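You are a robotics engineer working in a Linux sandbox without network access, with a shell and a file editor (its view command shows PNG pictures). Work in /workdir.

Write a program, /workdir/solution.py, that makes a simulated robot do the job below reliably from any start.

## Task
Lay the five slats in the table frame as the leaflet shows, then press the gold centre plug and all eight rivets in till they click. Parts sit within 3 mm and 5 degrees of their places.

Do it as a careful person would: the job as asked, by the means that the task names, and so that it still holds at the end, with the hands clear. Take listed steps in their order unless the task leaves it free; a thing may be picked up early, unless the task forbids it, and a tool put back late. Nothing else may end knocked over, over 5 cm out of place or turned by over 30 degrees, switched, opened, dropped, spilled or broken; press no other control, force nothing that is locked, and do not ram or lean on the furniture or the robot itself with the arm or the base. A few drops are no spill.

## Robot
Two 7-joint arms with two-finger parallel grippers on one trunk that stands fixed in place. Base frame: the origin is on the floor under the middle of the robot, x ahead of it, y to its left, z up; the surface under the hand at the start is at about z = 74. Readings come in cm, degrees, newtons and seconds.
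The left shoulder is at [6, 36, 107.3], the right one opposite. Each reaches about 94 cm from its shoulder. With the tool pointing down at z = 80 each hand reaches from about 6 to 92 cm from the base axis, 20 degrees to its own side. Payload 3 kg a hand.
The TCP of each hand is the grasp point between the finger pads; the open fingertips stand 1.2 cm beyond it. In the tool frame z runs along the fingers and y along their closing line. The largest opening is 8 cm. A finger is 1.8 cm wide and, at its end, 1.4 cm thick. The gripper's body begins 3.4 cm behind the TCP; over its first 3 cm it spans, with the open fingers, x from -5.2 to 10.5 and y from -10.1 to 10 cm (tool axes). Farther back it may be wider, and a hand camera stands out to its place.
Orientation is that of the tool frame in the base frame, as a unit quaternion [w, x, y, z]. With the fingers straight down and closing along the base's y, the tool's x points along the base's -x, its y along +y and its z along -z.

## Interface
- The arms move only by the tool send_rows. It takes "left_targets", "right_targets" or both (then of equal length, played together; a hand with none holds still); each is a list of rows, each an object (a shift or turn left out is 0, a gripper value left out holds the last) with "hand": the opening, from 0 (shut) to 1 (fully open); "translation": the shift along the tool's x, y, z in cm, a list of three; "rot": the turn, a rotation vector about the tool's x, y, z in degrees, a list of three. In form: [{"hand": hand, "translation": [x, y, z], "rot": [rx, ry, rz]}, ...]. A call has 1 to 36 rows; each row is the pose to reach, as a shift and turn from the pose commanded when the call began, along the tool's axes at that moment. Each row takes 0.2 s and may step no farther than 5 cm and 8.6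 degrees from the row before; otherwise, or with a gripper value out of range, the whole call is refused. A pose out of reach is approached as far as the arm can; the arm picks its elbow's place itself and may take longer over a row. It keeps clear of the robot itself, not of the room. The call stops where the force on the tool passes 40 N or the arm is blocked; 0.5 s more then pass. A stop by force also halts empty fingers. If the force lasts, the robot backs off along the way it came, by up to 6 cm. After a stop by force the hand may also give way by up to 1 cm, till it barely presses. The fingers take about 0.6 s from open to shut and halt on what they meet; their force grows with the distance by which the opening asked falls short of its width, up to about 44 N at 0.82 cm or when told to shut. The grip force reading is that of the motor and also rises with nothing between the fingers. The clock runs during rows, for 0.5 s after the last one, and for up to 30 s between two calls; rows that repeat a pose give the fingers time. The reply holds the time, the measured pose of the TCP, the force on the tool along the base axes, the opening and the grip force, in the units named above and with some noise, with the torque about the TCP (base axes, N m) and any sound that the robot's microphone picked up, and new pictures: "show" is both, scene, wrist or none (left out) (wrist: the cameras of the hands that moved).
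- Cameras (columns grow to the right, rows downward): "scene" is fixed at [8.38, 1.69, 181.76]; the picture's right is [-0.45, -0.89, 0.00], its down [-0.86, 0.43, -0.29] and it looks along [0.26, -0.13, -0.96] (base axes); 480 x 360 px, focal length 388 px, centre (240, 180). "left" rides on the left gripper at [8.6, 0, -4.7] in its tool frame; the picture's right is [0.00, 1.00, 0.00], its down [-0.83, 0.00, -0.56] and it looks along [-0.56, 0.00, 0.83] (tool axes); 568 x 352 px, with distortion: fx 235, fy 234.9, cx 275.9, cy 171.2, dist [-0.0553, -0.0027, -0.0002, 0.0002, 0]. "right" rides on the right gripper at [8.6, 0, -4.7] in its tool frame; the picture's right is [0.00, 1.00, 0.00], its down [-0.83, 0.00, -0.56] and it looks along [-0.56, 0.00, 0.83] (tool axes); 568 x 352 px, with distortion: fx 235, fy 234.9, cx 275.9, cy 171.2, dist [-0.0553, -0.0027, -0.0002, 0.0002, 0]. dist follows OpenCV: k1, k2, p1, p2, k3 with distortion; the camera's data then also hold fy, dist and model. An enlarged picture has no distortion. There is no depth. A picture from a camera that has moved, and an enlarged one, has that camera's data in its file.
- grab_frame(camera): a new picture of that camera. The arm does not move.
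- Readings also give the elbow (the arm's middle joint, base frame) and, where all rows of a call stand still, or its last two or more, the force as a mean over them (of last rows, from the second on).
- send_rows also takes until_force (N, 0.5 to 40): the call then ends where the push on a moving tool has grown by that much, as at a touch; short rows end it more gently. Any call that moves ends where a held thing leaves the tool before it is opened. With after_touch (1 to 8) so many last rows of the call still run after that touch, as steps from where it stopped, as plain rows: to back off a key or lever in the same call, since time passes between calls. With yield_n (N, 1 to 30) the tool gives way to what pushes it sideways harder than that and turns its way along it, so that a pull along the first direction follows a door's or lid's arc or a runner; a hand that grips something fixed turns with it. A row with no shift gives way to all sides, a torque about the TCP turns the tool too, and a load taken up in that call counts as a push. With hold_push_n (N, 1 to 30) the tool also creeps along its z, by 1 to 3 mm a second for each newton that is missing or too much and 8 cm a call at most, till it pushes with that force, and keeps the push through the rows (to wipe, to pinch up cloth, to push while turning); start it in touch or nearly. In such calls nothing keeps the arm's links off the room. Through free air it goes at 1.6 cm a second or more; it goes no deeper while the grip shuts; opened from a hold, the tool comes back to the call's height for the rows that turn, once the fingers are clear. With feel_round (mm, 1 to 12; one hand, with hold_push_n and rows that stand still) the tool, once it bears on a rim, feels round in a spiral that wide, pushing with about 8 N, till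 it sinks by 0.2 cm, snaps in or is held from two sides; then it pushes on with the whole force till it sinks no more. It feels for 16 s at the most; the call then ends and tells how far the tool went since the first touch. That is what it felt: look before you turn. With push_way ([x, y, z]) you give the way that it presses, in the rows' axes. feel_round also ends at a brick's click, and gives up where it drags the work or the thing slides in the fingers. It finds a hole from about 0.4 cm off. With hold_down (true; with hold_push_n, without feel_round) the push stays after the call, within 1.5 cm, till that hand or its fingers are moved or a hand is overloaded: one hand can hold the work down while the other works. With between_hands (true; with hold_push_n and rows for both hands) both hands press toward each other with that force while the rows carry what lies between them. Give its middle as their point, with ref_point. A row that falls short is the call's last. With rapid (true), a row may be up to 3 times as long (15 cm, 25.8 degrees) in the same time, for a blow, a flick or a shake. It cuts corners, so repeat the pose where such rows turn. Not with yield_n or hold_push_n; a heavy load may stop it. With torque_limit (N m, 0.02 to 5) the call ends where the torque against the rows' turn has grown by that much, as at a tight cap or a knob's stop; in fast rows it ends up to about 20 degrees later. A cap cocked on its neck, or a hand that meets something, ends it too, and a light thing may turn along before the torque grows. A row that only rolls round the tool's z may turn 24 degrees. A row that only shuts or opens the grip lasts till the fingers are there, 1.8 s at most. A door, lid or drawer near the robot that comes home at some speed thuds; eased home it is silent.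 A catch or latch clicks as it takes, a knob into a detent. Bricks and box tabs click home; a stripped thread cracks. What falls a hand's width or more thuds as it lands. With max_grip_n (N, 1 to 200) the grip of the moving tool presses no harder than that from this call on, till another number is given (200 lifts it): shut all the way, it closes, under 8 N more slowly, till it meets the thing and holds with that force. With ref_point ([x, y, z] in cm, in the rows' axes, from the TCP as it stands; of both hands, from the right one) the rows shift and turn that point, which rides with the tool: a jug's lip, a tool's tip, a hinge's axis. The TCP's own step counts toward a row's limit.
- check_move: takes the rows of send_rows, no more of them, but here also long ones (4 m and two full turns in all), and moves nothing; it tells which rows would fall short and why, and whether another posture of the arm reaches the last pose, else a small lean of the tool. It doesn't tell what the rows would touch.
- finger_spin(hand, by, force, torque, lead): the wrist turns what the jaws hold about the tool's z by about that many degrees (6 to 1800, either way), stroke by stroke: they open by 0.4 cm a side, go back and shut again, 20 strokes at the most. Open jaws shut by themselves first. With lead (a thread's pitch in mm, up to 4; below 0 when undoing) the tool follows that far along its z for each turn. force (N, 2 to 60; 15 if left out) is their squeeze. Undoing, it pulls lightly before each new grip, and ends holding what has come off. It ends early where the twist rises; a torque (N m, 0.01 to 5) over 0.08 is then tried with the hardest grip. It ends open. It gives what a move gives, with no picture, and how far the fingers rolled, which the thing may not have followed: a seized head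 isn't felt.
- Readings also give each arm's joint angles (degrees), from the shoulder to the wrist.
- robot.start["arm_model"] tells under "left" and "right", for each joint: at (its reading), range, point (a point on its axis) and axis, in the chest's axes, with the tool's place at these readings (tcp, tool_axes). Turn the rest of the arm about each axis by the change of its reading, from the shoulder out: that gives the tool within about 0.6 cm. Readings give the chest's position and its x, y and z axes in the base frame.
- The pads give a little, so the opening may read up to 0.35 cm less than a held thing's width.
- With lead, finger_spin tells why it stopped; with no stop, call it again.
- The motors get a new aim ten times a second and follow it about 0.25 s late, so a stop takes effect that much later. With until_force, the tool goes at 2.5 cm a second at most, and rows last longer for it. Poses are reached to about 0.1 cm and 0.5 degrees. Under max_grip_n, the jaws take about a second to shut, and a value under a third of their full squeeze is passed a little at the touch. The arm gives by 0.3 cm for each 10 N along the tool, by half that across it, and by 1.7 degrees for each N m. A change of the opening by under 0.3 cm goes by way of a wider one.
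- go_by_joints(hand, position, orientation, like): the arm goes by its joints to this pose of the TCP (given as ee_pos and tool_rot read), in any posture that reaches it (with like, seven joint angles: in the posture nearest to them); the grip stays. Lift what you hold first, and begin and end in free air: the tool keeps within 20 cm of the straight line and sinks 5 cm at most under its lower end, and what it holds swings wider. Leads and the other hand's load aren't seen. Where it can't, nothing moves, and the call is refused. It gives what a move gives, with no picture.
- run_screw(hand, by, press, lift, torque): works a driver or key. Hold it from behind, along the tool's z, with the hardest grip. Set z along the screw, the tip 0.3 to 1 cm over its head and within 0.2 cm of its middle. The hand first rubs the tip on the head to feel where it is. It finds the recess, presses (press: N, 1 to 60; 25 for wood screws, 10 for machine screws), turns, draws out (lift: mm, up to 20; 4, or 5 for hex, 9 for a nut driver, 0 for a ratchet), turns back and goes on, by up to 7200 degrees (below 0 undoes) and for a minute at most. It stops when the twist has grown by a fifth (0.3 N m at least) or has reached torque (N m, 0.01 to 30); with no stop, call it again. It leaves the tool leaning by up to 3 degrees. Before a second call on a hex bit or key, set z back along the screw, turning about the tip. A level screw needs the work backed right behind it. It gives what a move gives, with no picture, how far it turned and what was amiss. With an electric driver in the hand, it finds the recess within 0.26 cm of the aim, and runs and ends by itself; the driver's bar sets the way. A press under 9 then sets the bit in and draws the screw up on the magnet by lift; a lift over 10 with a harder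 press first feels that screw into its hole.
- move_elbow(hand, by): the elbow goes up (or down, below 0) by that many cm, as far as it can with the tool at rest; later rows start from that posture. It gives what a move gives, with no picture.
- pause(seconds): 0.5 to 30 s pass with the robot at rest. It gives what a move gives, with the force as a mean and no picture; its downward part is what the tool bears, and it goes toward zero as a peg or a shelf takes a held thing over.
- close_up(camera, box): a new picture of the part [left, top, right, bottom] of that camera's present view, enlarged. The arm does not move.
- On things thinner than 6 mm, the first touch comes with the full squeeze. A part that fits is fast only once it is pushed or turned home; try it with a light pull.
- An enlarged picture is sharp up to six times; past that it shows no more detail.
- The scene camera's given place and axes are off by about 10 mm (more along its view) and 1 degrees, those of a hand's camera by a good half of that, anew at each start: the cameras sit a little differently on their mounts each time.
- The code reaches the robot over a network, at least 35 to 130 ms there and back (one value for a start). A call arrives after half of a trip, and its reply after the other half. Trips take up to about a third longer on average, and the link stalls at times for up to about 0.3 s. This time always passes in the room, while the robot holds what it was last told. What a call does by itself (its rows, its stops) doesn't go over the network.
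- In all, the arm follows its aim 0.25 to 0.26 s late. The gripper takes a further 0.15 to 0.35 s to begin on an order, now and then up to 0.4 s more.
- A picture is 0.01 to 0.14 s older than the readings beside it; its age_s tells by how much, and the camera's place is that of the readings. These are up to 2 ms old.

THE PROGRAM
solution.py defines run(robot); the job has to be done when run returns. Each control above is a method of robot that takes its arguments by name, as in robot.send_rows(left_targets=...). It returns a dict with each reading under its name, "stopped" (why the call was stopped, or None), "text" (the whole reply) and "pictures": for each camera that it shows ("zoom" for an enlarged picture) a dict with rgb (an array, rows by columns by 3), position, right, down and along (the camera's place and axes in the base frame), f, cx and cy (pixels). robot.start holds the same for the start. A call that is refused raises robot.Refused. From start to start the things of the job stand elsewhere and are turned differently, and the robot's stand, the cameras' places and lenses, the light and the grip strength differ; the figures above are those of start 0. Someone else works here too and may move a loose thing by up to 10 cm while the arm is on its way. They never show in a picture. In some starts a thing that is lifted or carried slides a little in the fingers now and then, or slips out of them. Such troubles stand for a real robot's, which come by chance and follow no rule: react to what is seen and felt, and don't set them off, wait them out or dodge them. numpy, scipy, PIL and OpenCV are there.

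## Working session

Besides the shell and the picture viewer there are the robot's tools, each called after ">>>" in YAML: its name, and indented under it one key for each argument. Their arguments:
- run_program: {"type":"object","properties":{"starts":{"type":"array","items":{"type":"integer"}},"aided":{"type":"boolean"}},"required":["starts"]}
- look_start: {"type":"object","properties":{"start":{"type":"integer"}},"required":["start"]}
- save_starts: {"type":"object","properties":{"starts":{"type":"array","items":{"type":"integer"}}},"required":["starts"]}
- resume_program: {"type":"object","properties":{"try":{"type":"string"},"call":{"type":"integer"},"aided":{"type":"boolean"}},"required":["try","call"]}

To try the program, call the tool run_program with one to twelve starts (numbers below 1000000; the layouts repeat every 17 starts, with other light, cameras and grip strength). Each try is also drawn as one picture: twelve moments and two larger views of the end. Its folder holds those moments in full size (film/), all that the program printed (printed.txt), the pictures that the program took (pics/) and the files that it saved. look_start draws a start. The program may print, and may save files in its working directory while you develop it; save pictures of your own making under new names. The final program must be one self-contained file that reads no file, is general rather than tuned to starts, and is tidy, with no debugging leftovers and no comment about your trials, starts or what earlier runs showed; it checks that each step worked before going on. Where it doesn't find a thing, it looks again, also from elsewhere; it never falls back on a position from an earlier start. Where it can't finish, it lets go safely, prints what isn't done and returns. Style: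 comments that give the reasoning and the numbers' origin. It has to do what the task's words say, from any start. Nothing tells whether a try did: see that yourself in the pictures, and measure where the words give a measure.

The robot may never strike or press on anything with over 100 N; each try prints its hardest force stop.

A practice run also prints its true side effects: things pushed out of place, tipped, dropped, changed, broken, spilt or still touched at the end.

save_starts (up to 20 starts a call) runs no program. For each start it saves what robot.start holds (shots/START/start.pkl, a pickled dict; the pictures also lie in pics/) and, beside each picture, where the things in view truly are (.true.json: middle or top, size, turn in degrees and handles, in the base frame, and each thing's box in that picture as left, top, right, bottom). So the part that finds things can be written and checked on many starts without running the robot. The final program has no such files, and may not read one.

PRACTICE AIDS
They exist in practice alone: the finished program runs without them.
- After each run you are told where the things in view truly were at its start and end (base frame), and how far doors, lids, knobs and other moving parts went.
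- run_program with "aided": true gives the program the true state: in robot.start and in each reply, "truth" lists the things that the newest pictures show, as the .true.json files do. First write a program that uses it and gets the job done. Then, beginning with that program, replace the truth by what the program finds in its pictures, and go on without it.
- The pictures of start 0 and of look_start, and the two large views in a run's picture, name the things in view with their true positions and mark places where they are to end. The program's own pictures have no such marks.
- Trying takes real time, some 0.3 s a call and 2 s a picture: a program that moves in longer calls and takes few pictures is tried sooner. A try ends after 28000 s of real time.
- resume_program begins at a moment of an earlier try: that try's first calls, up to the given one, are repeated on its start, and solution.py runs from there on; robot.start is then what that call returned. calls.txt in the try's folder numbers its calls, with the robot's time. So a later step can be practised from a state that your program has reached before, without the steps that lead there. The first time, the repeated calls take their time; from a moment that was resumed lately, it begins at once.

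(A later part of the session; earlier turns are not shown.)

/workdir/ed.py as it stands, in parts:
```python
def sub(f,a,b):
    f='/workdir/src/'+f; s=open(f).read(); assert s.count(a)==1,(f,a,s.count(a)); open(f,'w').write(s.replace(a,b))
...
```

```bash
cd /workdir; cat src/f_scout.py
```

```text
# ---------------------------------------------------------------- getting about

CARRY_Z = 8.0  # over the rails; a held pin's tip then clears the set pins by 2 cm


def no_lower_than(pose, z):
    return pose.raised(max(0.0, z - pose.p[2]))


def sight(direction, slope):
    """A line of sight toward a direction, so many degrees off straight down."""
    return turn(direction * UP) @ turn(-slope * EY) @ -UP


class Pilot:
    """Moves one arm at a time round the things on the bench; the other stays parked."""

    def __init__(self, controls):
        self.robot = Robot(controls)
        self.bench = None
        self.active = None

    def swept(self, arm, opening):
        """The points of the hand and of what it holds, in the tool frame."""
        points = hand_points(0, math.ceil(max(arm.gap - 0.1, opening or 0)))
        return np.r_[points, arm.held.pose.to_base(arm.held.kind.skin)] if arm.held else points

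    def route(self, arm, goal, opening):
        """Up, and across to above the goal; by way of the frame's side where that is roomier."""
        hub = self.bench.board.to_base([0, 12 * arm.sign, 0])
        routes = []
        for height in (CARRY_Z, 14, 24):
            z = self.bench.board.p[2] + height
            first, last = no_lower_than(arm.aim, z), no_lower_than(goal, z)
            routes.append((height / 8, [first, last]))
            way = arm.line(first, last)
            middle = way[(len(way) - 1) // 2]
            for pull in (0.3, 0.6, 1.0):
                via = middle.shifted(pull * (hub - middle.p) * [1, 1, 0])
                routes.append((height / 8 + pull, [first, via, last]))
                routes.append((height / 8 + pull + 0.5,
                               [first, Pose(via.p, first.R), Pose(via.p, last.R), last]))
        points, solids = self.swept(arm, opening), self.bench.solids()

        def hazard(route):
            poses = [pose for leg in zip(route[1], route[1][1:]) for pose in arm.line(*leg)]
            room = min(clearance(pose.to_base(points), solids) for pose in poses)
            # A hand that starts too near something may leave, if it gets no nearer.
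            room += max(0.0, 0.3 - clearance(route[1][0].to_base(points), solids))
            return 5 * crowding(room) + 2 * sum(not arm.reaches(pose) for pose in poses)

        best, _ = cheapest(routes, lambda route: route[0], hazard)
        if best is None:
            raise Trouble("no free way for the hand")
        return best[1]

    def travel(self, arm, goal, opening=None):
        if self.active not in (None, arm):
            self.park()
        self.active = arm
        first, *across = self.route(arm, goal, opening)
        if first.p[2] > arm.aim.p[2] + 0.1:
            must(arm.move(first, rest=0))  # fingers and elbow move only once the hand is clear
        # The elbow has some 4 cm to spare at the wall, so it is put right after every 2 cm.
        way = arm.way(across)
        swung = np.cumsum([arm.elbow_swing(*step) for step in zip([arm.aim, *way], way)])
        for number in np.unique(swung // 2):
            arm.straighten()
            must(arm.play([way[row] for row in np.flatnonzero(swung // 2 == number)], opening))
        arm.straighten()
        must(arm.move(goal, rest=2, opening=opening))

    def park(self):
        """Takes the active arm aside, over the end of the board."""
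        if self.active:
            y = self.bench.board.p[1] + 44 * self.active.sign
            self.travel(self.active, Pose([52, y, self.bench.board.p[2] + 27], DOWN))
            self.active = None

    def arms_for(self, point):
        """The arm on a point's side, and the other too if it can pass the parked one."""
        y = point[1] - self.bench.board.p[1]
        return sorted((arm for arm in self.robot.arms if y * arm.sign > -18),
                      key=lambda arm: np.linalg.norm(point - arm.shoulder))

    def viewpoint(self, arm, target, wish, distance, earlier):
        """The pose that sees a target most nearly along a wished line, but not along earlier ones."""
        across = turn(heading(target - arm.shoulder) * UP) @ EY
        options = [(arm.aimed_at(target, turn(lean * across) @ tool_axes(yaw, tilt), distance * far), far)
                   for yaw, tilt, lean, far in itertools.product(
                       range(-105, 106, 15), (0, 10, -10, 20, -20), (0, 15, -15), (1, 1.3))]
        points, solids = self.swept(arm, FULL_OPENING), self.bench.solids()

        def mismatch(option):
            line = option[0].R @ arm.mount.R[:, 2]
            return (angle_between(line, wish) / 10 + awkwardness(arm, option[0]) + 5 * (option[1] - 1)
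                    + sum(max(0, 28 - angle_between(line, other)) / 3 for other in earlier))

        def hindrance(option):
            if approach_room(arm, option[0], points, solids) < 1:
                return math.inf
            ray = target - np.arange(2.5, distance, 0.5)[:, None] * (option[0].R @ arm.mount.R[:, 2])
            return 3 * (clearance(ray, solids) < 0.4)

        best, _ = cheapest(options, mismatch, hindrance)
        return best and best[0]

    def look(self, arm, area, shots):
        """Pictures of an area; each shot is a target, a line of sight and a distance."""
        views = []
        for target, wish, distance in shots:
            earlier = [unit(target - view.camera.p) for view in views]
            pose = self.viewpoint(arm, target, wish, distance, earlier)
            if pose:
                self.travel(arm, pose, None if arm.held else FULL_OPENING)
                views.append(arm.picture(area))
        if len(views) < min(2, len(shots)):
            raise Trouble("no place to look from")
        return views


# ---------------------------------------------------------------- keeping track of things

class Scout(Pilot):
    """Finds the things of the job and keeps the bench's record true."""

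    def __init__(self, controls):
        super().__init__(controls)
        self.troubles = 0  # with the present step
        self.first_views = []  # that the first camera was calibrated on
        self.frame_lost = False
        self.unsure_at = None  # round this point the record is in doubt

    def find_bench(self):
        """Finds the frame from high above."""
        left, right = self.robot.arms
        must(right.move(Pose([52, -42, 108], DOWN)))
        floor = ground_grid((25, -35), (90, 35), 78.5, 0.4)  # the bench, at the rails' height
        for x, y, tilt in ((50, 12, 15), (56, 0, 10), (46, 0, 25), (56, 22, 0)):
            must(left.move(Pose([x, y, 112], tool_axes(0, tilt)), rest=2))
            frame = find_frame(left.picture(floor.reshape(-1, 3)), floor, 0.4, range(-90, 90, 3))
            if frame:
                self.bench, self.active = Bench(frame), left
                return
        raise Trouble("the table frame is nowhere to be seen")

    def calibrate_camera(self, arm):
        bench = self.bench
        for twist in (0, 15, -15):
            middle = bench.frame.p
            views = self.look(arm, bench.frame.to_base(box([-6.5, -12.5, 0], [6.5, 12.5, 0])), [
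                (middle, sight(direction + twist, slope), distance) for direction, slope, distance
                in ((55, 29, 22), (0, 54, 21), (-55, 29, 22), (0, 14, 24))])
            balance_white(arm, views[-1], bench.frame)
            views += self.look(arm, bench.frame.to_base(FRAME_BULK), [
                (middle, sight(-30 * arm.sign, 20), 38)])
            frame = calibrate(views, bench.frame)
            if Fit(views, frame, RAIL_HOLES, np.zeros(6), 0.15).share() > 0.6:
                if not self.first_views:
                    bench.board, self.first_views = frame, views
                elif np.linalg.norm(frame.p - bench.board.p) < 0.3:
                    # The frame has stayed put, so both cameras can be made to agree on it.
                    frame = bench.board = calibrate(self.first_views + views, frame)
                bench.frame = frame
                return
            self.find_frame_again(arm)
        raise Trouble(f"the {arm.side} camera could not be calibrated on the frame")

    def scan_side(self, arm, twist=0):
        self.scan(arm, self.bench.board.to_base([4, 32 * arm.sign, BOARD_Z]), [26, 30], twist)

    def scan(self, arm, middle, half, twist=0):
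        """Looks over an area from five places and lists its loose parts afresh."""
        bench, size = self.bench, half[0]
        views = self.look(arm, around(middle, [*half, 3]), [
            (middle + size * np.array([x, y, 0]), sight(direction + twist, slope), 1.45 * size)
            for x, y, direction, slope in ((-0.3, -0.25, 0, 14), (0, 0, -40, 32), (0.3, 0.1, 0, 20),
                                           (0, 0, 40, 32), (-0.3, 0.4, 0, 14))])
        if size > 20:  # from so high the pictures take in the leaflet too
            bench.leaflet = find_leaflet(views, bench.board) or bench.leaflet
        if bench.leaflet:
            views = [view.without([bench.leaflet.to_base(LEAFLET)]) for view in views]
        low, high, rails = middle[:2] - half, middle[:2] + half, bench.frame.p[2]
        before = [part for part in bench.loose if (np.abs(part.pose.p - middle)[:2] < half).all()]
        bench.loose = [part for part in bench.loose if part not in before]
        for z in (BOARD_Z + 1.1, 2.0):  # lying on the bench, or on top of the frame
            if bench.unaccounted(SLATS):
                wooden = [bench.board.to_base(holder) for holder in HOLDERS] + pieces_of(
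                    part for part in bench.loose + bench.fitted_parts() if part.kind in SLATS)
                self.add(find_slats([view.without(wooden) for view in views],
                                    ground_grid(low - 12, high + 12, rails + z, 0.4), 0.4), before)
        heights = np.arange(0.7, 9.0 if bench.fitted else 4.3, 0.5)
        views = [view.behind(bench.screens()) for view in views]
        grid = ground_grid(low, high, rails + TABLE_Z, 0.2)
        for kind in PINS:
            if bench.free_places(kind):
                self.add(find_pins(views, kind, grid, 0.2, heights), before)

    def add(self, parts, before):
        """Lists found parts, but none inside another thing: a dark hole can pass for a rivet."""
        for part in sorted(parts, key=lambda part: -part.quality):
            if self.bench.free_places(part.kind) and clearance(part.core, self.bench.things()) > 0.15:
                for old in before:
                    if old.kind is part.kind and np.linalg.norm(old.pose.p - part.pose.p) < 1:
                        part.failures, part.misses = old.failures, old.misses
                self.bench.loose.append(part)

    def scan_round(self, point):
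        """For a part that was moved or has slipped: it is within 10 cm or so."""
        middle = np.r_[point[:2], self.bench.board.p[2] + BOARD_Z]
        self.scan(self.arms_for(middle)[0], middle, [17, 17], 15 * (self.troubles % 3 - 1))

    def search(self, kind):
        """Scans the whole bench, from new places each time, till a part of this kind turns up."""
        bench = self.bench
        for twist, side in itertools.product((20, -20, 40, -40), (*self.robot.arms, None)):
            if side:
                self.scan_side(side, twist)
            else:
                self.scan(self.robot.arms[twist > 0], bench.board.to_base([0, 0, BOARD_Z]), [20, 20], twist)
            if bench.available(kind):
                return
        raise Lost(f"no {kind.name} is to be found")

    def look_closely(self, arm, kind, pose):
        """Two close pictures of a part; after a trouble, from the other side."""
        slat, side = kind in SLATS, arm.sign * (-1) ** self.troubles
        area = pose.to_base(box([-15, -4, -2], [15, 4, 1])) if slat else around(pose.p, [4, 4, 2])
        return self.look(arm, area, [(pose.p, sight(direction, 30), 26 if slat else 17)
                                     for direction in (50 * side, 0)])

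    def measure(self, views, part):
        """A loose part as these views show it near its last pose; None if it isn't there."""
        bench, kind, last = self.bench, part.kind, part.pose
        if kind in SLATS:
            pose, quality = fit_slat(views, kind, last, 1.0)
            return Part(kind, pose, quality) if quality > 0.6 else None
        views, solids = [view.behind(bench.screens()) for view in views], bench.solids(without=part)
        grid = ground_grid(last.p - 2.5, last.p + 2.5, last.p[2], 0.15)
        found = [pin for pin in find_pins(views, kind, grid, 0.15, np.arange(-1.2, 1.3, 0.3), most=3)
                 if np.linalg.norm(pin.pose.p - last.p) < 1.2 and clearance(pin.core, solids) > 0.15]
        pin = max(found, key=lambda pin: pin.quality) if found else fit_fallen(views, kind, last)
        corners = pin.pose.to_base(kind.corners)
        # The long search fits shadows too, but only a real pin rests on things without sinking in.
        if not found and (pin.quality < 0.7 or abs(clearance(corners, solids)) > 0.3):
            return None
        # Pictures give the height to 0.1 cm, which is all the room that fingers have beside a fallen pin.
        afloat = clearance(corners, bench.levels())
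        if abs(afloat) < 0.3 and not pin.upright:
            pin.pose = pin.pose.raised(-afloat)
        return pin

    def fit_frame(self, views, leeway, reach):
        """Fits of the frame's pose: to its own edges, and to the slats that lie in it."""
        bench, frame = self.bench, self.bench.frame
        laid = [part for part in bench.fitted.values() if part.kind in SLATS]
        views = [view.without(pieces_of(bench.loose + bench.fitted_parts(PINS))) for view in views]
        cover = [frame.to_base(corners) for corners in SPACERS + pieces_of(laid)]
        fits = [Fit([view.without(cover) for view in views], frame,
                    RAILS + [RING] + RAIL_HOLES, leeway, reach)]
        if laid:
            faces = [Shape(WOOD, slat.pose.to_base(slat.kind.top), spacing=0.5) for slat in laid]
            fits.append(Fit(views, frame, faces, leeway, reach))
        return fits

    def track_frame(self, views):
        """Follows the frame, which lies loose, and notes whether it has got out of reach."""
        fits = self.fit_frame(views, [0.3, 0.3, 0, 0, 0, 0.3], 0.4)
        if len(fits[0].hits) >= 70:
            self.frame_lost = fits[0].share() < 0.35  # a frame 1 cm off or more stays under 0.3
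            if not self.frame_lost:
                self.bench.frame = fits[0].pose
        else:  # mere glimpses of rail; the slats have play in their seats, so they only bear it out
            self.frame_lost = not any(
                fit.share() >= 0.45 and np.linalg.norm(fit.pose.p - self.bench.frame.p) < 0.2 for fit in fits)

    def find_frame_again(self, arm):
        bench, last = self.bench, self.bench.frame
        laid = pieces_of(part for part in bench.fitted.values() if part.kind in SLATS)
        grid, yaw = ground_grid(last.p - 30, last.p + 30, last.p[2], 0.4), round(heading(last.R[:, 0]))
        for direction in (0, 40, -40):
            views = self.look(arm, around(last.p, [26, 26, 0]), [
                (last.p, sight(direction + turned, slope), 38) for turned, slope in ((0, 10), (40, 30))])
            bench.frame = find_frame(views[0], grid, 0.4, range(yaw - 60, yaw + 61, 3), laid) or last
            bench.frame = self.fit_frame(views, [1.5, 1.5, 0, 0, 0, 4], 1.5)[-1].pose
            views = self.look(arm, bench.frame.to_base(FRAME_BULK), [
                (bench.frame.p, sight(direction + turned, 25), 26) for turned in (40, -40)])
            bench.frame = self.fit_frame(views, [0.5, 0.5, 0, 0, 0, 2], 0.6)[0].pose
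            self.track_frame(views)
            if not self.frame_lost:
                return
            bench.frame = last
        raise Trouble("the table frame is not to be found")
```

```bash
cd /workdir; cat src/b_vision.py; cat src/z_dev.py
```

```text
# ---------------------------------------------------------------- pictures

def box(low, high):
    """The eight corners of a box."""
    return np.array(np.meshgrid(*zip(low, high)), float).reshape(3, -1).T


def surface(low, high, spacing):
    """Points over the faces of a box."""
    steps = [np.linspace(a, b, math.ceil((b - a) / spacing) + 1) for a, b in zip(low, high)]
    grid = np.array(np.meshgrid(*steps)).reshape(3, -1).T
    return grid[(np.isclose(grid, low) | np.isclose(grid, high)).any(1)]


def around(point, reach):
    return box(point - np.multiply(reach, 1.0), point + np.multiply(reach, 1.0))


def circle(radius, z, middle=(0, 0), count=36):
    a = np.linspace(0, 2 * np.pi, count, endpoint=False)
    return np.c_[middle[0] + radius * np.cos(a), middle[1] + radius * np.sin(a), np.full(count, z)]


class Solid:
    """A convex obstacle, grown by a margin."""

    def __init__(self, corners, margin=0.0):
        self.planes = np.unique(ConvexHull(corners).equations.round(4), axis=0)
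        self.low, self.high = corners.min(0) - margin, corners.max(0) + margin
        self.planes[:, 3] -= margin

    def over_faces(self, points):
        """How far the points lie outside the plane of each face."""
        return points @ self.planes[:, :3].T + self.planes[:, 3]

    def near(self, points, distance):
        return ((points > self.low - distance) & (points < self.high + distance)).all(-1)


def clearance(points, solids, enough=1.0):
    """The least distance from the points to the solids, as far as it is under enough."""
    least, low, high = enough, points.min(0), points.max(0)
    for solid in solids:
        if (low - solid.high).max() < least and (solid.low - high).max() < least:
            near = points[solid.near(points, enough)]
            if len(near):
                least = min(least, solid.over_faces(near).max(1).min())
    return least


def screened(eye, points, solids):
    """Which of the points the solids hide from an eye."""
    hidden = np.zeros(points.shape[:-1], bool)
    for solid in solids:
        near = solid.near(points, 8) & (np.minimum(points[..., 2], eye[2]) < solid.high[2])
        start, end = solid.over_faces(eye), solid.over_faces(points[near])
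        crossing = start / (start - end + 1e-9)  # as a share of the line of sight
        enters = np.where(start > 0, np.where(end < 0, crossing, np.inf), 0).max(1)
        leaves = np.where((start <= 0) & (end > 0), crossing, 1).min(1)
        hidden[near] |= enters < leaves
    return hidden


def finger_solids(gap):
    """Both fingers in the tool frame: each a straight tip and a link slanting out."""
    tip = box([-0.9, gap / 2, -FINGER_TIP], [0.9, gap / 2 + 1.4, FINGER_TIP])
    link = np.r_[box([-1.0, gap / 2 + 0.9, -1.4], [1.0, gap / 2 + 1.8, -0.7]),
                 box([-1.2, gap / 2 + 1.2, -6.0], [1.2, gap / 2 + 5.5, -3.4])]
    return [solid * [1, side, 1] for solid in (tip, link) for side in (1, -1)]


# Colour mixes that are high on one material and low on what lies round it.
DARK = (-1 / 3, -1 / 3, -1 / 3)
PALE = (1 / 3, 1 / 3, 1 / 3)
WOOD = (1.0, 0.0, -1.0)
BROWN = (1.0, -1.0, 0.0)
GOLD = (0.0, 1.0, -2.0)


class View:
    """One undistorted picture of a hand camera and the pose it was taken from."""

    def __init__(self, arm, picture):
        # The picture's axes come with one digit more than the tool's reading.
        self.arm, self.tool = arm, Pose(arm.pose.p, camera_axes(picture) @ arm.given_mount.R.T)
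        self.f = float(picture["f"])
        self.centre = np.array([picture["cx"], picture["cy"]]) - 0.5  # pixels' middles
        self.rgb = picture["rgb"] * arm.white_balance
        self.blurs = {}
        self.screens = []  # solids that hide what lies behind them
        self.free = np.ones(self.rgb.shape[:2], np.uint8)
        for solid in finger_solids(arm.gap):
            self.hide(self.tool.to_base(solid))

    @property
    def camera(self):
        return self.tool * self.arm.mount

    def blurred(self, blur):
        if blur not in self.blurs:
            self.blurs[blur] = cv2.GaussianBlur(self.rgb, (0, 0), blur)
        return self.blurs[blur]

    def project(self, points, camera=None):
        seen = (camera or self.camera).to_local(points)
        return self.centre + self.f * seen[..., :2] / np.maximum(seen[..., 2:], 0.5)

    def scale(self, point):
        """Pixels to the cm at this point."""
        return self.f / np.maximum(self.camera.to_local(point)[..., 2], 0.5)

    def hide(self, points):
        """Marks what a convex thing covers as telling nothing."""
        hull = cv2.convexHull(self.project(points).astype(np.int32))
        cv2.fillConvexPoly(self.free, hull, 0)
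        cv2.polylines(self.free, [hull], True, 0, 5)

    def without(self, pieces):
        """A copy of the view in which these convex pieces are hidden."""
        view = copy.copy(self)
        view.free = self.free.copy()
        for corners in pieces:
            view.hide(corners)
        return view

    def behind(self, screens):
        view = copy.copy(self)
        view.screens = screens
        return view

    def sees(self, pixels):
        return sample(self.free, pixels) > 0

    def shows(self, points):
        return self.sees(self.project(points)) & ~screened(self.camera.p, points, self.screens)


def sample(image, pixels):
    """Image values at a list or a grid of pixels; zero outside the image."""
    grid = pixels.astype(np.float32).reshape(len(pixels), -1, 2)
    return cv2.remap(image, grid, None, cv2.INTER_LINEAR).reshape(pixels.shape[:-1] + image.shape[2:])


def ground_grid(low, high, z, cell):
    """Points of a level plane: rows along x, columns along y."""
    x, y = np.meshgrid(np.arange(low[0], high[0], cell), np.arange(low[1], high[1], cell),
                       indexing="ij")
    return np.dstack([x, y, np.full(x.shape, z)])


# ---------------------------------------------------------------- fitting shapes to edges

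class Shape:
    """A convex piece of a thing, with the colour mix that is higher inside it.

    Solid pieces merge into one silhouette; the others are marks such as holes.
    """

    def __init__(self, mix, corners, solid=True, spacing=0.15):
        self.mix, self.corners, self.solid, self.spacing = mix, corners, solid, spacing


def outline(view, pose, shapes):
    """Points on the shapes' outlines as this view shows them.

    Returns the points in the thing's own axes, the outward direction of each
    in the picture, and the number of the shape that it belongs to.
    """
    hulls, found = [], []
    for shape in shapes:
        pixels = view.project(pose.to_base(shape.corners)).astype(np.float32)
        order = cv2.convexHull(pixels, returnPoints=False)[:, 0]
        hulls.append(pixels[order])
        loop = np.r_[order, order[0]]
        way = np.r_[0, np.cumsum(np.linalg.norm(np.diff(shape.corners[loop], axis=0), axis=1))]
        count = max(12, int(way[-1] / shape.spacing))
        at = (np.arange(count) + 0.5) * way[-1] / count
        points = np.column_stack([np.interp(at, way, c) for c in shape.corners[loop].T])
        along = unit(np.diff(pixels[loop], axis=0))[np.searchsorted(way, at) - 1]
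        found.append((points, along[:, ::-1] * [1, -1]))
    cover = np.zeros(view.free.shape, np.uint8)
    for shape, hull in zip(shapes, hulls):
        if shape.solid:
            cv2.fillConvexPoly(cover, np.round(hull * 16).astype(np.int32), 1, shift=4)
    result = []
    for number, (points, outward) in enumerate(found):
        pixels = view.project(pose.to_base(points))
        keep = view.sees(pixels + 2 * outward) & view.sees(pixels - 2 * outward)
        keep &= view.shows(pose.to_base(points))
        if shapes[number].solid:
            keep &= sample(cover, pixels + 2.5 * outward) == 0
        result.append((points[keep], outward[keep], np.full(keep.sum(), number)))
    return [np.concatenate(column) for column in zip(*result)]


class Edges:
    """For each outline point, the edge that the picture has within reach of it."""

    def __init__(self, view, pose, shapes, reach):
        self.view = view
        self.points, self.outward, self.shape = outline(view, pose, shapes)
        self.pixels = view.project(pose.to_base(self.points))
        self.scale = view.scale(pose.to_base(self.points))
        self.found = np.zeros(len(self.points), bool)
        if not len(self.points):
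            return
        span = max(reach * float(np.median(self.scale)), 2.0)
        blur = 0.7 * 1.5 ** max(0, round(math.log(span / 6, 1.5)))  # an eighth of the span
        stride = blur / 2
        steps = np.arange(-math.ceil(span / stride) - 1, math.ceil(span / stride) + 2) * stride
        lines = self.pixels[:, None] + steps[:, None] * self.outward[:, None]
        colours = sample(view.blurred(blur), lines)
        mixes = np.array([shape.mix for shape in shapes])[self.shape]
        fall = -np.gradient(np.einsum("nsc,nc->ns", colours, mixes), stride, axis=1)
        fall *= ndimage.minimum_filter1d(view.sees(lines), 3, axis=1)
        peak = (fall[:, 1:-1] > fall[:, :-2]) & (fall[:, 1:-1] >= fall[:, 2:])
        nearness = np.exp(-(steps[1:-1] / span) ** 2)
        rows, best = np.arange(len(fall)), (peak * fall[:, 1:-1] * nearness).argmax(1) + 1
        before, top, after = (fall[rows, best + k] for k in (-1, 0, 1))
        bend = np.minimum(before - 2 * top + after, -1e-6)
        offset = steps[best] + stride * np.clip((before - after) / (2 * bend), -1, 1)
        self.pixels = self.pixels + offset[:, None] * self.outward
        # The step across the edge, as a share of the brightness there; the lens
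        # adds about a pixel of blur. Grain alone stays under 0.1.
        contrast = top * 2.5 * math.hypot(blur, 1.0) / (colours[rows, best].mean(1) + 10)
        self.found = peak[rows, best - 1] & (contrast > 0.12)

    def misses(self, pose, camera=None):
        """How far, in cm, each found edge lies from the outline at this pose."""
        pixels = self.view.project(pose.to_base(self.points), camera)
        return (((pixels - self.pixels) * self.outward).sum(1) / self.scale)[self.found]


def solve(misses, leeway, offset, reach):
    """The change of the unknowns that makes the misses small, heedless of strays.

    leeway is how far each unknown may plausibly be from its first guess, and
    offset how far it has gone from there already.
    """
    size = np.asarray(leeway, float)
    first = misses(0 * size)
    slopes = np.column_stack([(misses(row) - first) * 1e3 for row in np.diag(size) * 1e-3])
    gone = np.divide(offset, size, out=np.zeros(len(size)), where=size > 0)
    step, noise = np.zeros(len(size)), reach
    for _ in range(8):
        left = first + slopes @ step
        # Neighbouring points share their errors, so ten count as one.
        weights = 0.1 / noise**2 / (1 + (left / noise) ** 2) ** 2
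        step = -np.linalg.solve(slopes.T * weights @ slopes + np.eye(len(size)),
                                slopes.T * weights @ first + gone)
        noise = max(0.7 * noise, reach / 4)
    return step * size


def reaches(first, last=0.1):
    """Search distances, narrowing from the first guess's error to the fit's own."""
    return np.geomspace(first, last, max(3, int(2 + 2 * math.log2(first / last))))


class Fit:
    """A thing's pose fitted to its edges in some views, and how well they agree."""

    def __init__(self, views, pose, shapes, leeway, reach):
        offset = np.zeros(6)
        for distance in reaches(reach):
            edges = [Edges(view, pose, shapes, distance) for view in views]
            step = solve(lambda x: np.concatenate([e.misses(pose.nudged(x)) for e in edges]),
                         leeway, offset, distance)
            pose, offset = pose.nudged(step), offset + step
        self.pose = pose
        hits = []
        for e in edges:
            hit = e.found.copy()
            hit[e.found] = np.abs(e.misses(pose)) < np.maximum(0.05, 0.8 / e.scale[e.found])
            hits.append(hit)
        self.hits = np.concatenate(hits)
        self.points = np.concatenate([e.points for e in edges])
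        self.shape = np.concatenate([e.shape for e in edges])
        self.edges = edges

    def share(self, which=slice(None)):
        """The share of the outline, or of some of its points, that lies on an edge."""
        return self.hits[which].sum() / max(len(self.hits[which]), 10)

    def merit(self, head_start=0.0):
        """Outline that lies on an edge counts for a fit, the rest against it."""
        return (self.hits - 0.5 + head_start).sum()

    def evenness(self):
        """The mean share over the shapes in view, so that a small hole counts like a long side."""
        return np.mean([self.share(self.shape == number) for number in np.unique(self.shape)] or [0])


# ======== development logging (not part of the solution)
import sys, pickle, time, traceback
_out = sys.stdout
sys.stdout = open('log.txt', 'w', buffering=1)
np.set_printoptions(precision=2, suppress=True, linewidth=220)
_views, _depth, _state = [], [0], {}
def _fmt(x):
    if isinstance(x, Pose): return 'P%s y%.1f l%.1f' % (x.p, heading(x.R[:, 0]), min(angle_between(x.R[:, 2], UP), angle_between(x.R[:, 2], -UP))) + (' a%.0f/%.0f' % (heading(x.R[:, 2]), angle_between(x.R[:, 2], UP)) if x.R[2, 2] < .95 and x.p[2] > 50 else '')
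    if isinstance(x, Part): return '<%s %s q%.2f f%d>' % (x.kind.name, _fmt(x.pose), x.quality, x.failures)
    if isinstance(x, Place): return 'Place%s' % x.pose.p
    if isinstance(x, Arm): return x.side
    if isinstance(x, View): return 'v%d' % x.number
    if isinstance(x, Grip): return 'Grip(%s open %.1f c%.1f)' % (_fmt(x.held), x.opening, x.cost)
    if isinstance(x, (SlatKind, PinKind)): return x.name
    if isinstance(x, np.ndarray): return str(x) if x.size < 7 else 'arr'
    if isinstance(x, (list, tuple)): return '[' + ', '.join(map(_fmt, x)) + ']' if len(x) < 16 else '[..]'
    if isinstance(x, float): return '%.2f' % x
    if callable(x) or isinstance(x, Solid): return '.'
    return str(x)[:60]
def _log(*a): print(' ' * _depth[0] + ' '.join(map(str, a)))
def _trace(cls, name, after=None):
    f = getattr(cls, name)
    def g(self, *a, **k):
        _log('>', name, *map(_fmt, a)); _depth[0] += 1; t = time.process_time()
        try: r = f(self, *a, **k)
        except Trouble as e: _log('!!', name, e); raise
        finally: _depth[0] -= 1
        if r is not None or after: _log('<', name, _fmt(r), after(self, *a) if after else '', 'cpu %.1f' % (time.process_time() - t))
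        return r
    setattr(cls, name, g)
for _n in 'find_bench search locate take accept_slat accept_pin push measure find_frame_again choose_grip pick hover lay_slat set_pin find_hole press fit_next set_down recover inspect resting_pose is_down'.split():
    if hasattr(Builder, _n): _trace(Builder, _n)
_trace(Builder, 'scan', lambda s, *a: _fmt(s.bench.leaflet) + ''.join('\n      ' + _fmt(p) for p in s.bench.loose))
_trace(Builder, 'calibrate_camera', lambda s, arm: _fmt(s.bench.frame) + ' wb %s' % arm.white_balance)
_trace(Builder, 'track_frame', lambda s, *a: _fmt(s.bench.frame))
_trace(Builder, 'measure_held', lambda s, arm, *a: _fmt(arm.held.pose) + ' axis %s' % (57.3 * arm.held.pose.R[:2, 2]))
_call = Robot.call
def _logged_call(self, name, **k):
    n = len(self.sounds); r = _call(self, name, **k)
    side = k.get('hand') or ('left' if 'left_targets' in k else 'right'); arm = getattr(self, side)
    _state['robot'] = self; _state['calls'] = _state.get('calls', 0) + 1
    _log('. t%.0f' % self.readings['t'], '' if name == 'send_rows' else name, 'HEARD %s' % self.sounds[n:] if self.sounds[n:] else '', side[0], len(k.get(side + '_targets', [])), arm.pose.p, 'y%.0f l%.0f' % (arm.yaw_and_lean(arm.pose)[0], lean_of(arm.pose)),
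         'F', arm.reading('wrist_force').round(1), 'gap %.2f' % arm.gap, 'el', arm.reading('elbow').round(), 'q', arm.reading('joint angles').round().astype(int), 'uf%s' % k['until_force'] if 'until_force' in k else '', 'STOP ' + r if r else '')
    return r
Robot.call = _logged_call
_view_init = View.__init__
def _logged_view(self, arm, picture):
    _view_init(self, arm, picture); self.number = len(_views)
    ok, png = cv2.imencode('.png', picture['rgb'])
    _views.append(dict(side=arm.side, p=arm.pose.p, R=arm.pose.R, gm=(arm.given_mount.p, arm.given_mount.R), m=(arm.mount.p, arm.mount.R), wb=arm.white_balance, gap=arm.gap,
                       pic={k: v for k, v in picture.items() if k != 'rgb'}))
    _log('# picture', self.number, 'f%.0f' % self.f)
View.__init__ = _logged_view
_fits = []
_fit_init = Fit.__init__
def _logged_fit(self, views, pose, shapes, leeway, reach):
    _fit_init(self, views, pose, shapes, leeway, reach)
    who = sys._getframe(1).f_code.co_name
    if who == 'measure_held': _state['n'] = _state.get('n', 0) + 1
    if who not in ('fit_head', '<listcomp>', 'fit_slat') or sys._getframe(2).f_code.co_name in ('pick', 'measure', 'inspect'):
        d = pose.inverse() * self.pose
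        _log('~ fit', len(_fits), who, _fmt(views), 'n', len(self.points), 'share %.2f %.2f' % (self.share(), self.evenness()), 'd', d.p, turn_vector(d.R))
        _fits.append(dict(views=[v.number for v in views], pose=(self.pose.p, self.pose.R), points=self.points.astype(np.float32), hits=self.hits, counts=[len(e.points) for e in self.edges]))
Fit.__init__ = _logged_fit
_run = run
def run(robot):
    try: _run(robot)
    except Exception: traceback.print_exc(file=sys.stdout); traceback.print_exc(file=_out)
    pickle.dump(dict(views=_views, fits=_fits), open('data.pkl', 'wb'))
    lines = open('log.txt').read().splitlines()
    for l in lines:
        if l.startswith(('trying', 'gave', 'not done', 'done')): print(l.replace('; the commanded pose is now the measured one', '')[:120], file=_out)
    print('pictures', len(_views), 'calls', _state.get('calls'), 'snaps', _state['robot'].sounds.count('snap'), 'other sounds', [l.split('HEARD')[1].split(']')[0] for l in lines if 'HEARD' in l and "['snap']" not in l], file=_out)
```

```bash
cd /workdir; sed -n 1,55p src/c_things.py; cat src/e_plan.py
```

```text
# ---------------------------------------------------------------- the things of the job
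# All sizes were measured in calibrated pictures. Heights count from the top of
# the frame's rails; x runs along the slats as they lie in the frame.

BOARD_Z, TABLE_Z = -3.4, -4.5
BOARD_COLOUR = np.array([0.86, 1.0, 0.88])
FRAME_RADIUS, RING_Z = 15.0, 0.5
FRAME_BULK = np.r_[circle(FRAME_RADIUS, BOARD_Z), circle(FRAME_RADIUS, RING_Z)]
RAIL_X, SEAT_PITCH = 5.2, 5.5
RAILS = [Shape(BROWN, box([x - 1.1, -12.9, 0], [x + 1.1, 12.9, 0]), spacing=0.5)
         for x in (-RAIL_X, RAIL_X)] + [Shape(BROWN, box([-5, -1.6, 0], [5, 1.6, 0]), spacing=0.5)]
RING = Shape(BROWN, circle(FRAME_RADIUS, RING_Z, count=144), False, 0.5)
SPACERS = [box([x - 1.1, y - 0.7, 0], [x + 1.1, y + 0.7, 0.6])
           for x in (-RAIL_X, RAIL_X) for y in SEAT_PITCH * np.array([-1.5, -0.5, 0.5, 1.5])]
RAIL_HOLES = [Shape(DARK, circle(0.77, 0), False, 0.2)] + [
    Shape(DARK, circle(0.353, 0, (x, seat * SEAT_PITCH)), False, 0.2)
    for x in (-RAIL_X, RAIL_X) for seat in (-2, -1, 1, 2)]


def calibrate(views, frame):
    """Fits the frame's pose and the places of the views' cameras on their hands together."""
    arms = list(dict.fromkeys(view.arm for view in views))
    leeway = [2, 2, 1, 0, 0, 5] + [1] * 6 * len(arms)
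    offset = np.zeros(len(leeway))

    def mount(arm, step):
        return arm.mount.nudged(step[6 + 6 * arms.index(arm):])

    for arm in arms:
        arm.mount = arm.given_mount
    for reach in reaches(2.0):
        shapes = RAILS + [RING] + (RAIL_HOLES if reach < 0.5 else [])
        edges = [Edges(view, frame, shapes, reach) for view in views]
        step = solve(lambda x: np.concatenate([e.misses(frame.nudged(x), e.view.tool * mount(e.view.arm, x))
                                               for e in edges]), leeway, offset, reach)
        frame, offset = frame.nudged(step), offset + step
        for arm in arms:
            arm.mount = mount(arm, step)
    return frame


class SlatKind:
    """A slat: origin in the middle of its top face, the curved ends toward +y."""
    width, thickness = 4.0, 1.4

    def __init__(self, name, seat):
        self.name, self.seat = name, seat
        y = np.linspace(-2, 2, 9)
        x = np.sqrt(14.1**2 - (y + seat * SEAT_PITCH) ** 2)  # the ends lie on one circle
        self.top = np.c_[np.r_[x, -x[::-1]], np.r_[y, y[::-1]], np.zeros(18)]
        self.corners = np.r_[self.top, self.top - self.thickness * UP]
        self.marks = np.r_[self.top[[4, 13]], [2 * EY, -2 * EY]]  # the middles of its ends and sides
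        self.spins = (0, 180) if seat == 0 else (0,)  # the ways round in which it fits a seat


# ---------------------------------------------------------------- room for the hand

# In the tool frame: the gripper's body, the box on its back, the camera, the wrist.
HAND_BODY = np.concatenate([surface([-2.3, -10.1, -6.4], [2.3, 10.1, -3.4], 1.0),
                            surface([-2.3, -10.1, -11.0], [2.3, 10.1, -7.4], 2.5),
                            surface([-5.2, -5.0, -8.5], [-2.3, 5.0, -4.7], 1.0),
                            surface([2.3, -2.5, -9.0], [9.7, 2.5, -5.0], 1.0),
                            surface([9.7, -2.5, -10.0], [11.3, 2.5, -6.4], 1.0),
                            surface([-4.4, -4.4, -15.0], [4.4, 4.4, -11.0], 2.2),
                            surface([-7.0, -7.0, -28.0], [7.0, 7.0, -15.0], 3.5)])


@functools.lru_cache(maxsize=None)
def hand_points(shut, opened):
    """The hand, with the room its fingers sweep between two openings."""
    finger = []
    for z in np.r_[np.arange(FINGER_TIP, -2.0, -0.39), -2.7, -3.4]:
        # Measured in the hand camera: a finger swells over the 3.1 cm behind its tip.
        half, thickness = (np.interp(z, [-1.9, FINGER_TIP], ends) for ends in ([1.05, 0.9], [2.5, 1.4]))
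        finger.append(surface([-half, shut / 2, z], [half, opened / 2 + thickness, z], 0.55))
    finger = np.concatenate(finger)
    return np.concatenate([finger, finger * [1, -1, 1], HAND_BODY])


class Bench:
    """What is known of the things on the bench."""

    def __init__(self, frame):
        self.board = frame  # the frame starts out in the board's middle
        self.frame = frame
        self.leaflet = None
        self.loose = []  # parts, in the base frame
        self.fitted = {}  # by their place; their poses are in the frame's axes

    def fitted_parts(self, kinds=KINDS):
        return [Part(part.kind, self.frame * part.pose)
                for part in self.fitted.values() if part.kind in kinds]

    def free_places(self, kind):
        return [place for place in PLACES if place.kind is kind and place not in self.fitted]

    def nearest_seat(self, slat):
        """The free seat nearest a slat, the slat's pose in it, and the most it is off along each axis."""
        options = []
        for place, spin in itertools.product(self.free_places(slat.kind), slat.kind.spins):
            seat = self.frame * place.pose.nudged([0, 0, 0, 0, 0, spin])
            off = seat.to_local(slat.pose.to_base(slat.kind.marks)) - slat.kind.marks
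            options.append((place, seat, np.abs(off).max(0)))
        return min(options, key=lambda option: option[2].max())

    def available(self, kind):
        """The loose parts of a kind, less the dark spots that only pass for one from afar."""
        return [part for part in self.loose if part.kind is kind and part.misses < 2]

    def unaccounted(self, kinds):
        """Whether one of these is neither fitted nor known to lie anywhere."""
        return any(len(self.free_places(kind)) > len(self.available(kind)) for kind in kinds)

    def things(self, without=None, kinds=KINDS):
        """What stands on the bench, and the wall beside it, as obstacles."""
        pieces = [self.board.to_base(corners) for corners in HOLDERS]
        pieces.append(self.frame.to_base(FRAME_BULK))
        for part in self.loose + self.fitted_parts():
            if part is not without and part.kind in kinds:
                pieces += part.pieces
        # Till the leaflet is found, the whole bench behind the board is out of bounds.
        leaflet = self.leaflet.to_base(LEAFLET) if self.leaflet else self.board.to_base(LEAFLET_AREA)
        return [*map(Solid, pieces), Solid(leaflet, 1.0), Solid(self.board.to_base(WALL), 1.5)]

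    def screens(self):
        """What can hide a pin."""
        return self.things(kinds=SLATS) + [Solid(self.board.to_base(BOARD), -0.1)]

    def levels(self):
        return [Solid(self.board.to_base(level)) for level in (TABLE, BOARD)]

    def solids(self, without=None):
        """All that the hand has to keep off."""
        return self.things(without) + self.levels()


class Grip:
    """A way to hold a part: the part's pose in the tool frame, and what speaks against it."""

    def __init__(self, held, opening, cost):
        self.held, self.opening, self.cost = held, opening, cost

    def tool(self, part_pose):
        return part_pose * self.held.inverse()


def lean_of(tool):
    return angle_between(tool.R[:, 2], -UP)


def fingertip_drop(axes):
    """How far the fingertips' lowest edge lies below the TCP."""
    return FINGER_TIP * abs(axes[2, 2]) + 0.9 * abs(axes[2, 0])


def slat_grips(slat):
    """Across the slat, near its middle, and clear of what it lies on."""
    kind = slat.kind
    straight = min(kind.top[8, 0] - 1.0, 8.0)  # the fingers have to bear on both long sides
    for flip, pitch, depth, room in itertools.product(
            (0, 180), (0, 12, -12, 24, -24), (1.0, 0.6), (1.6, 1.0, 0.6)):
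        axes = tool_axes(flip, pitch)
        for shift in np.linspace(-straight, straight, 17):
            yield Grip(Pose([shift, 0, fingertip_drop(axes) - depth], axes).inverse(), kind.width + room,
                       abs(shift) / 3 + abs(pitch) / 8 + 5 * (1.0 - depth) + 0.5 * (1.6 - room))


def pin_grips(pin):
    """By the head; best in the pads' lengthwise groove, the fingertips level with its underside."""
    level = heading(np.cross(pin.pose.R[2], UP)) - 90  # the spin that has both pads at one height
    spins = np.arange(0, 360, 15) if pin.upright else level + np.array([0, 180, 12, 192, -12, 168])
    pitches = (0, 8, -8, 16, -16, 24, -24, 32, -32) if pin.upright else np.arange(-55, 56, 5)
    for spin, pitch in itertools.product(spins, pitches):
        axes = tool_axes(spin, pitch)
        tool = pin.pose * Pose(R=axes)
        if lean_of(tool) > 50:
            continue
        # Pitched by over 20 degrees one way, the head hides the stem from the camera.
        cost = abs(pitch) / 8 + 2 * (pitch > 20) + (lean_of(tool) / 30) ** 2 + 5 * abs(tool.R[2, 1])
        # The farther out at the fingertips, the more easily a head rolls or slips off them.
        for side, (depth, risk), room in itertools.product(
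                (0, 0.35, -0.35), ((0.85, 0), (0.65, 0.6), (1.0, 1), (1.15, 5)), (1.4, 0.7)):
            yield Grip(Pose([side, 0, depth], axes.T), pin.kind.width + room,
                       cost + 3 * abs(side) + risk + 0.5 * (1.4 - room))


def stem_grips(pin):
    """By a stem that points upward; the hand leans, to have room to lay the pin down."""
    for yaw, tilt in itertools.product(range(0, 360, 15), (30, -30, 40, -40)):
        axes = tool_axes(yaw, tilt)
        askew = abs(axes[:, 1] @ pin.pose.R[:, 2])
        if pin.pose.R[2, 2] < -0.2 and askew < 0.2:
            tool = Pose(pin.pose.to_base([0, 0, -1.2]), axes).backed(FINGER_TIP)
            yield Grip(tool.inverse() * pin.pose, pin.kind.width + 0.8, abs(tilt) / 12 + 5 * askew)


def rough_grips(pin):
    """Round the whole of a pin, low down and from any side: enough to take it somewhere else."""
    corners = pin.pose.to_base(pin.kind.corners) - pin.pose.p
    for yaw, tilt, side in itertools.product(range(0, 360, 10), (0, 12, -12, 24, -24), (0, 0.5, -0.5)):
        axes = tool_axes(yaw, tilt)
        closing, extent = axes[:, 1], corners @ axes[:, 1]
        tips = ((extent.max() + extent.min()) / 2 * closing + side * np.cross(closing, UP)
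                + (corners[:, 2].min() + 0.25) * UP)
        tool = Pose(pin.pose.p + tips + fingertip_drop(axes) * UP - FINGER_TIP * axes[:, 2] * [1, 1, 0], axes)
        askew = abs(math.sin(2 * math.radians(angle_between(closing, pin.pose.R[:, 2]))))
        yield Grip(tool.inverse() * pin.pose, math.ceil(2 * np.ptp(extent)) / 2 + 0.8,
                   abs(tilt) / 12 + 2 * abs(side) + 3 * askew + abs(closing @ pin.pose.R[:, 2])
                   + 8 * pin.inverted)


def pushes(part):
    """Level pushes square on a part's outline: where, which way, how far, and the pose after it."""
    corners = part.pose.to_base(part.kind.corners)
    corners[:, 2] = corners[:, 2].min() + 0.45
    rim = corners[ConvexHull(corners[:, :2]).vertices]
    rim = np.r_[rim, rim[:1]]
    way = np.r_[0, np.cumsum(np.linalg.norm(np.diff(rim, axis=0), axis=1))]
    spread = corners.var(0).sum() / 2  # about the mean square of the weight's distance from the middle
    for at in np.linspace(0, way[-1], 24, endpoint=False):
        edge = np.searchsorted(way, at, "right") - 1
        along = unit(rim[edge + 1] - rim[edge])
        point, inward = rim[edge] + (at - way[edge]) * along, np.cross(UP, along)
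        lever = np.cross(point - part.pose.p, inward)[2]
        for distance in (3, 5):
            # Sliding friction shares the push between a slide and a turn by its lever.
            slide = distance / (1 + lever**2 / spread)
            turned = turn(math.degrees(slide * lever / spread) * UP)
            yield point, inward, distance, Pose(part.pose.p + slide * inward, turned @ part.pose.R)


def nudges(slat, seat):
    """Such pushes, the longest first, for a slat that has caught on a spacer or on the ring."""
    end = slat.kind.top[slat.kind.top[:, 0].argmax()]
    spots = [(np.array([x, 2 * side, 0]), -side * EY) for x in (4, -4) for side in (1, -1)]
    spots += [(end * [side, 1, 1], -side * EX) for side in (1, -1)]
    found = []
    for (spot, way), depth in itertools.product(spots, (0.7, 0.4)):
        point, inward = slat.pose.to_base(spot), unit(slat.pose.R @ way * [1, 1, 0])
        distance = (seat.to_base(spot) - point) @ inward
        if distance > 0.1:
            found.append((point - depth * UP, inward, distance + 0.1, seat))
    return sorted(found, key=lambda push: -push[2])


def crowding(room):
    """The cost of a clearance; the arm keeps to its aim within about 0.1 cm."""
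    return math.inf if room < 0.1 else 0.4 / room - 0.4


def awkwardness(arm, tool):
    """A slight cost for a hand that is far from its easiest yaw and upright."""
    yaw, _ = arm.yaw_and_lean(tool)
    return (wrap(yaw) / 120) ** 2 + (lean_of(tool) / 40) ** 2


def cheapest(options, first_cost, further_cost):
    """The option with the least sum of both costs, and that sum; the second is slow to get."""
    best, least = None, math.inf
    for cost, option in sorted(((first_cost(o), o) for o in options), key=lambda pair: pair[0]):
        if cost >= least:
            break
        cost += further_cost(option)
        if cost < least:
            best, least = option, cost
    return best, least


def approach_room(arm, tool, points, solids):
    """The hand's clearance on its way down to this pose; none if it is out of reach."""
    if lean_of(tool) > 56 or not (arm.reaches(tool) and arm.reaches(tool.raised(9))):
        return 0.0
    room = clearance(tool.to_base(points), solids)
    if room >= 0.1:
        room = min([room] + [clearance(tool.raised(h).to_base(points), solids) for h in (1, 4, 8)])
    return room
```

```bash
cd /workdir; python3 - <<'E'
from ed import *
sub('b_vision.py','''        self.edges = edges
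''','')
sub('z_dev.py',''', counts=[len(e.points) for e in self.edges]''','')
E
grep -n "counts" vw.py dv.py off.py | head; ./mk.sh
```

```text
vw.py:18:            for k,c in zip(f['views'],f['counts']):
```

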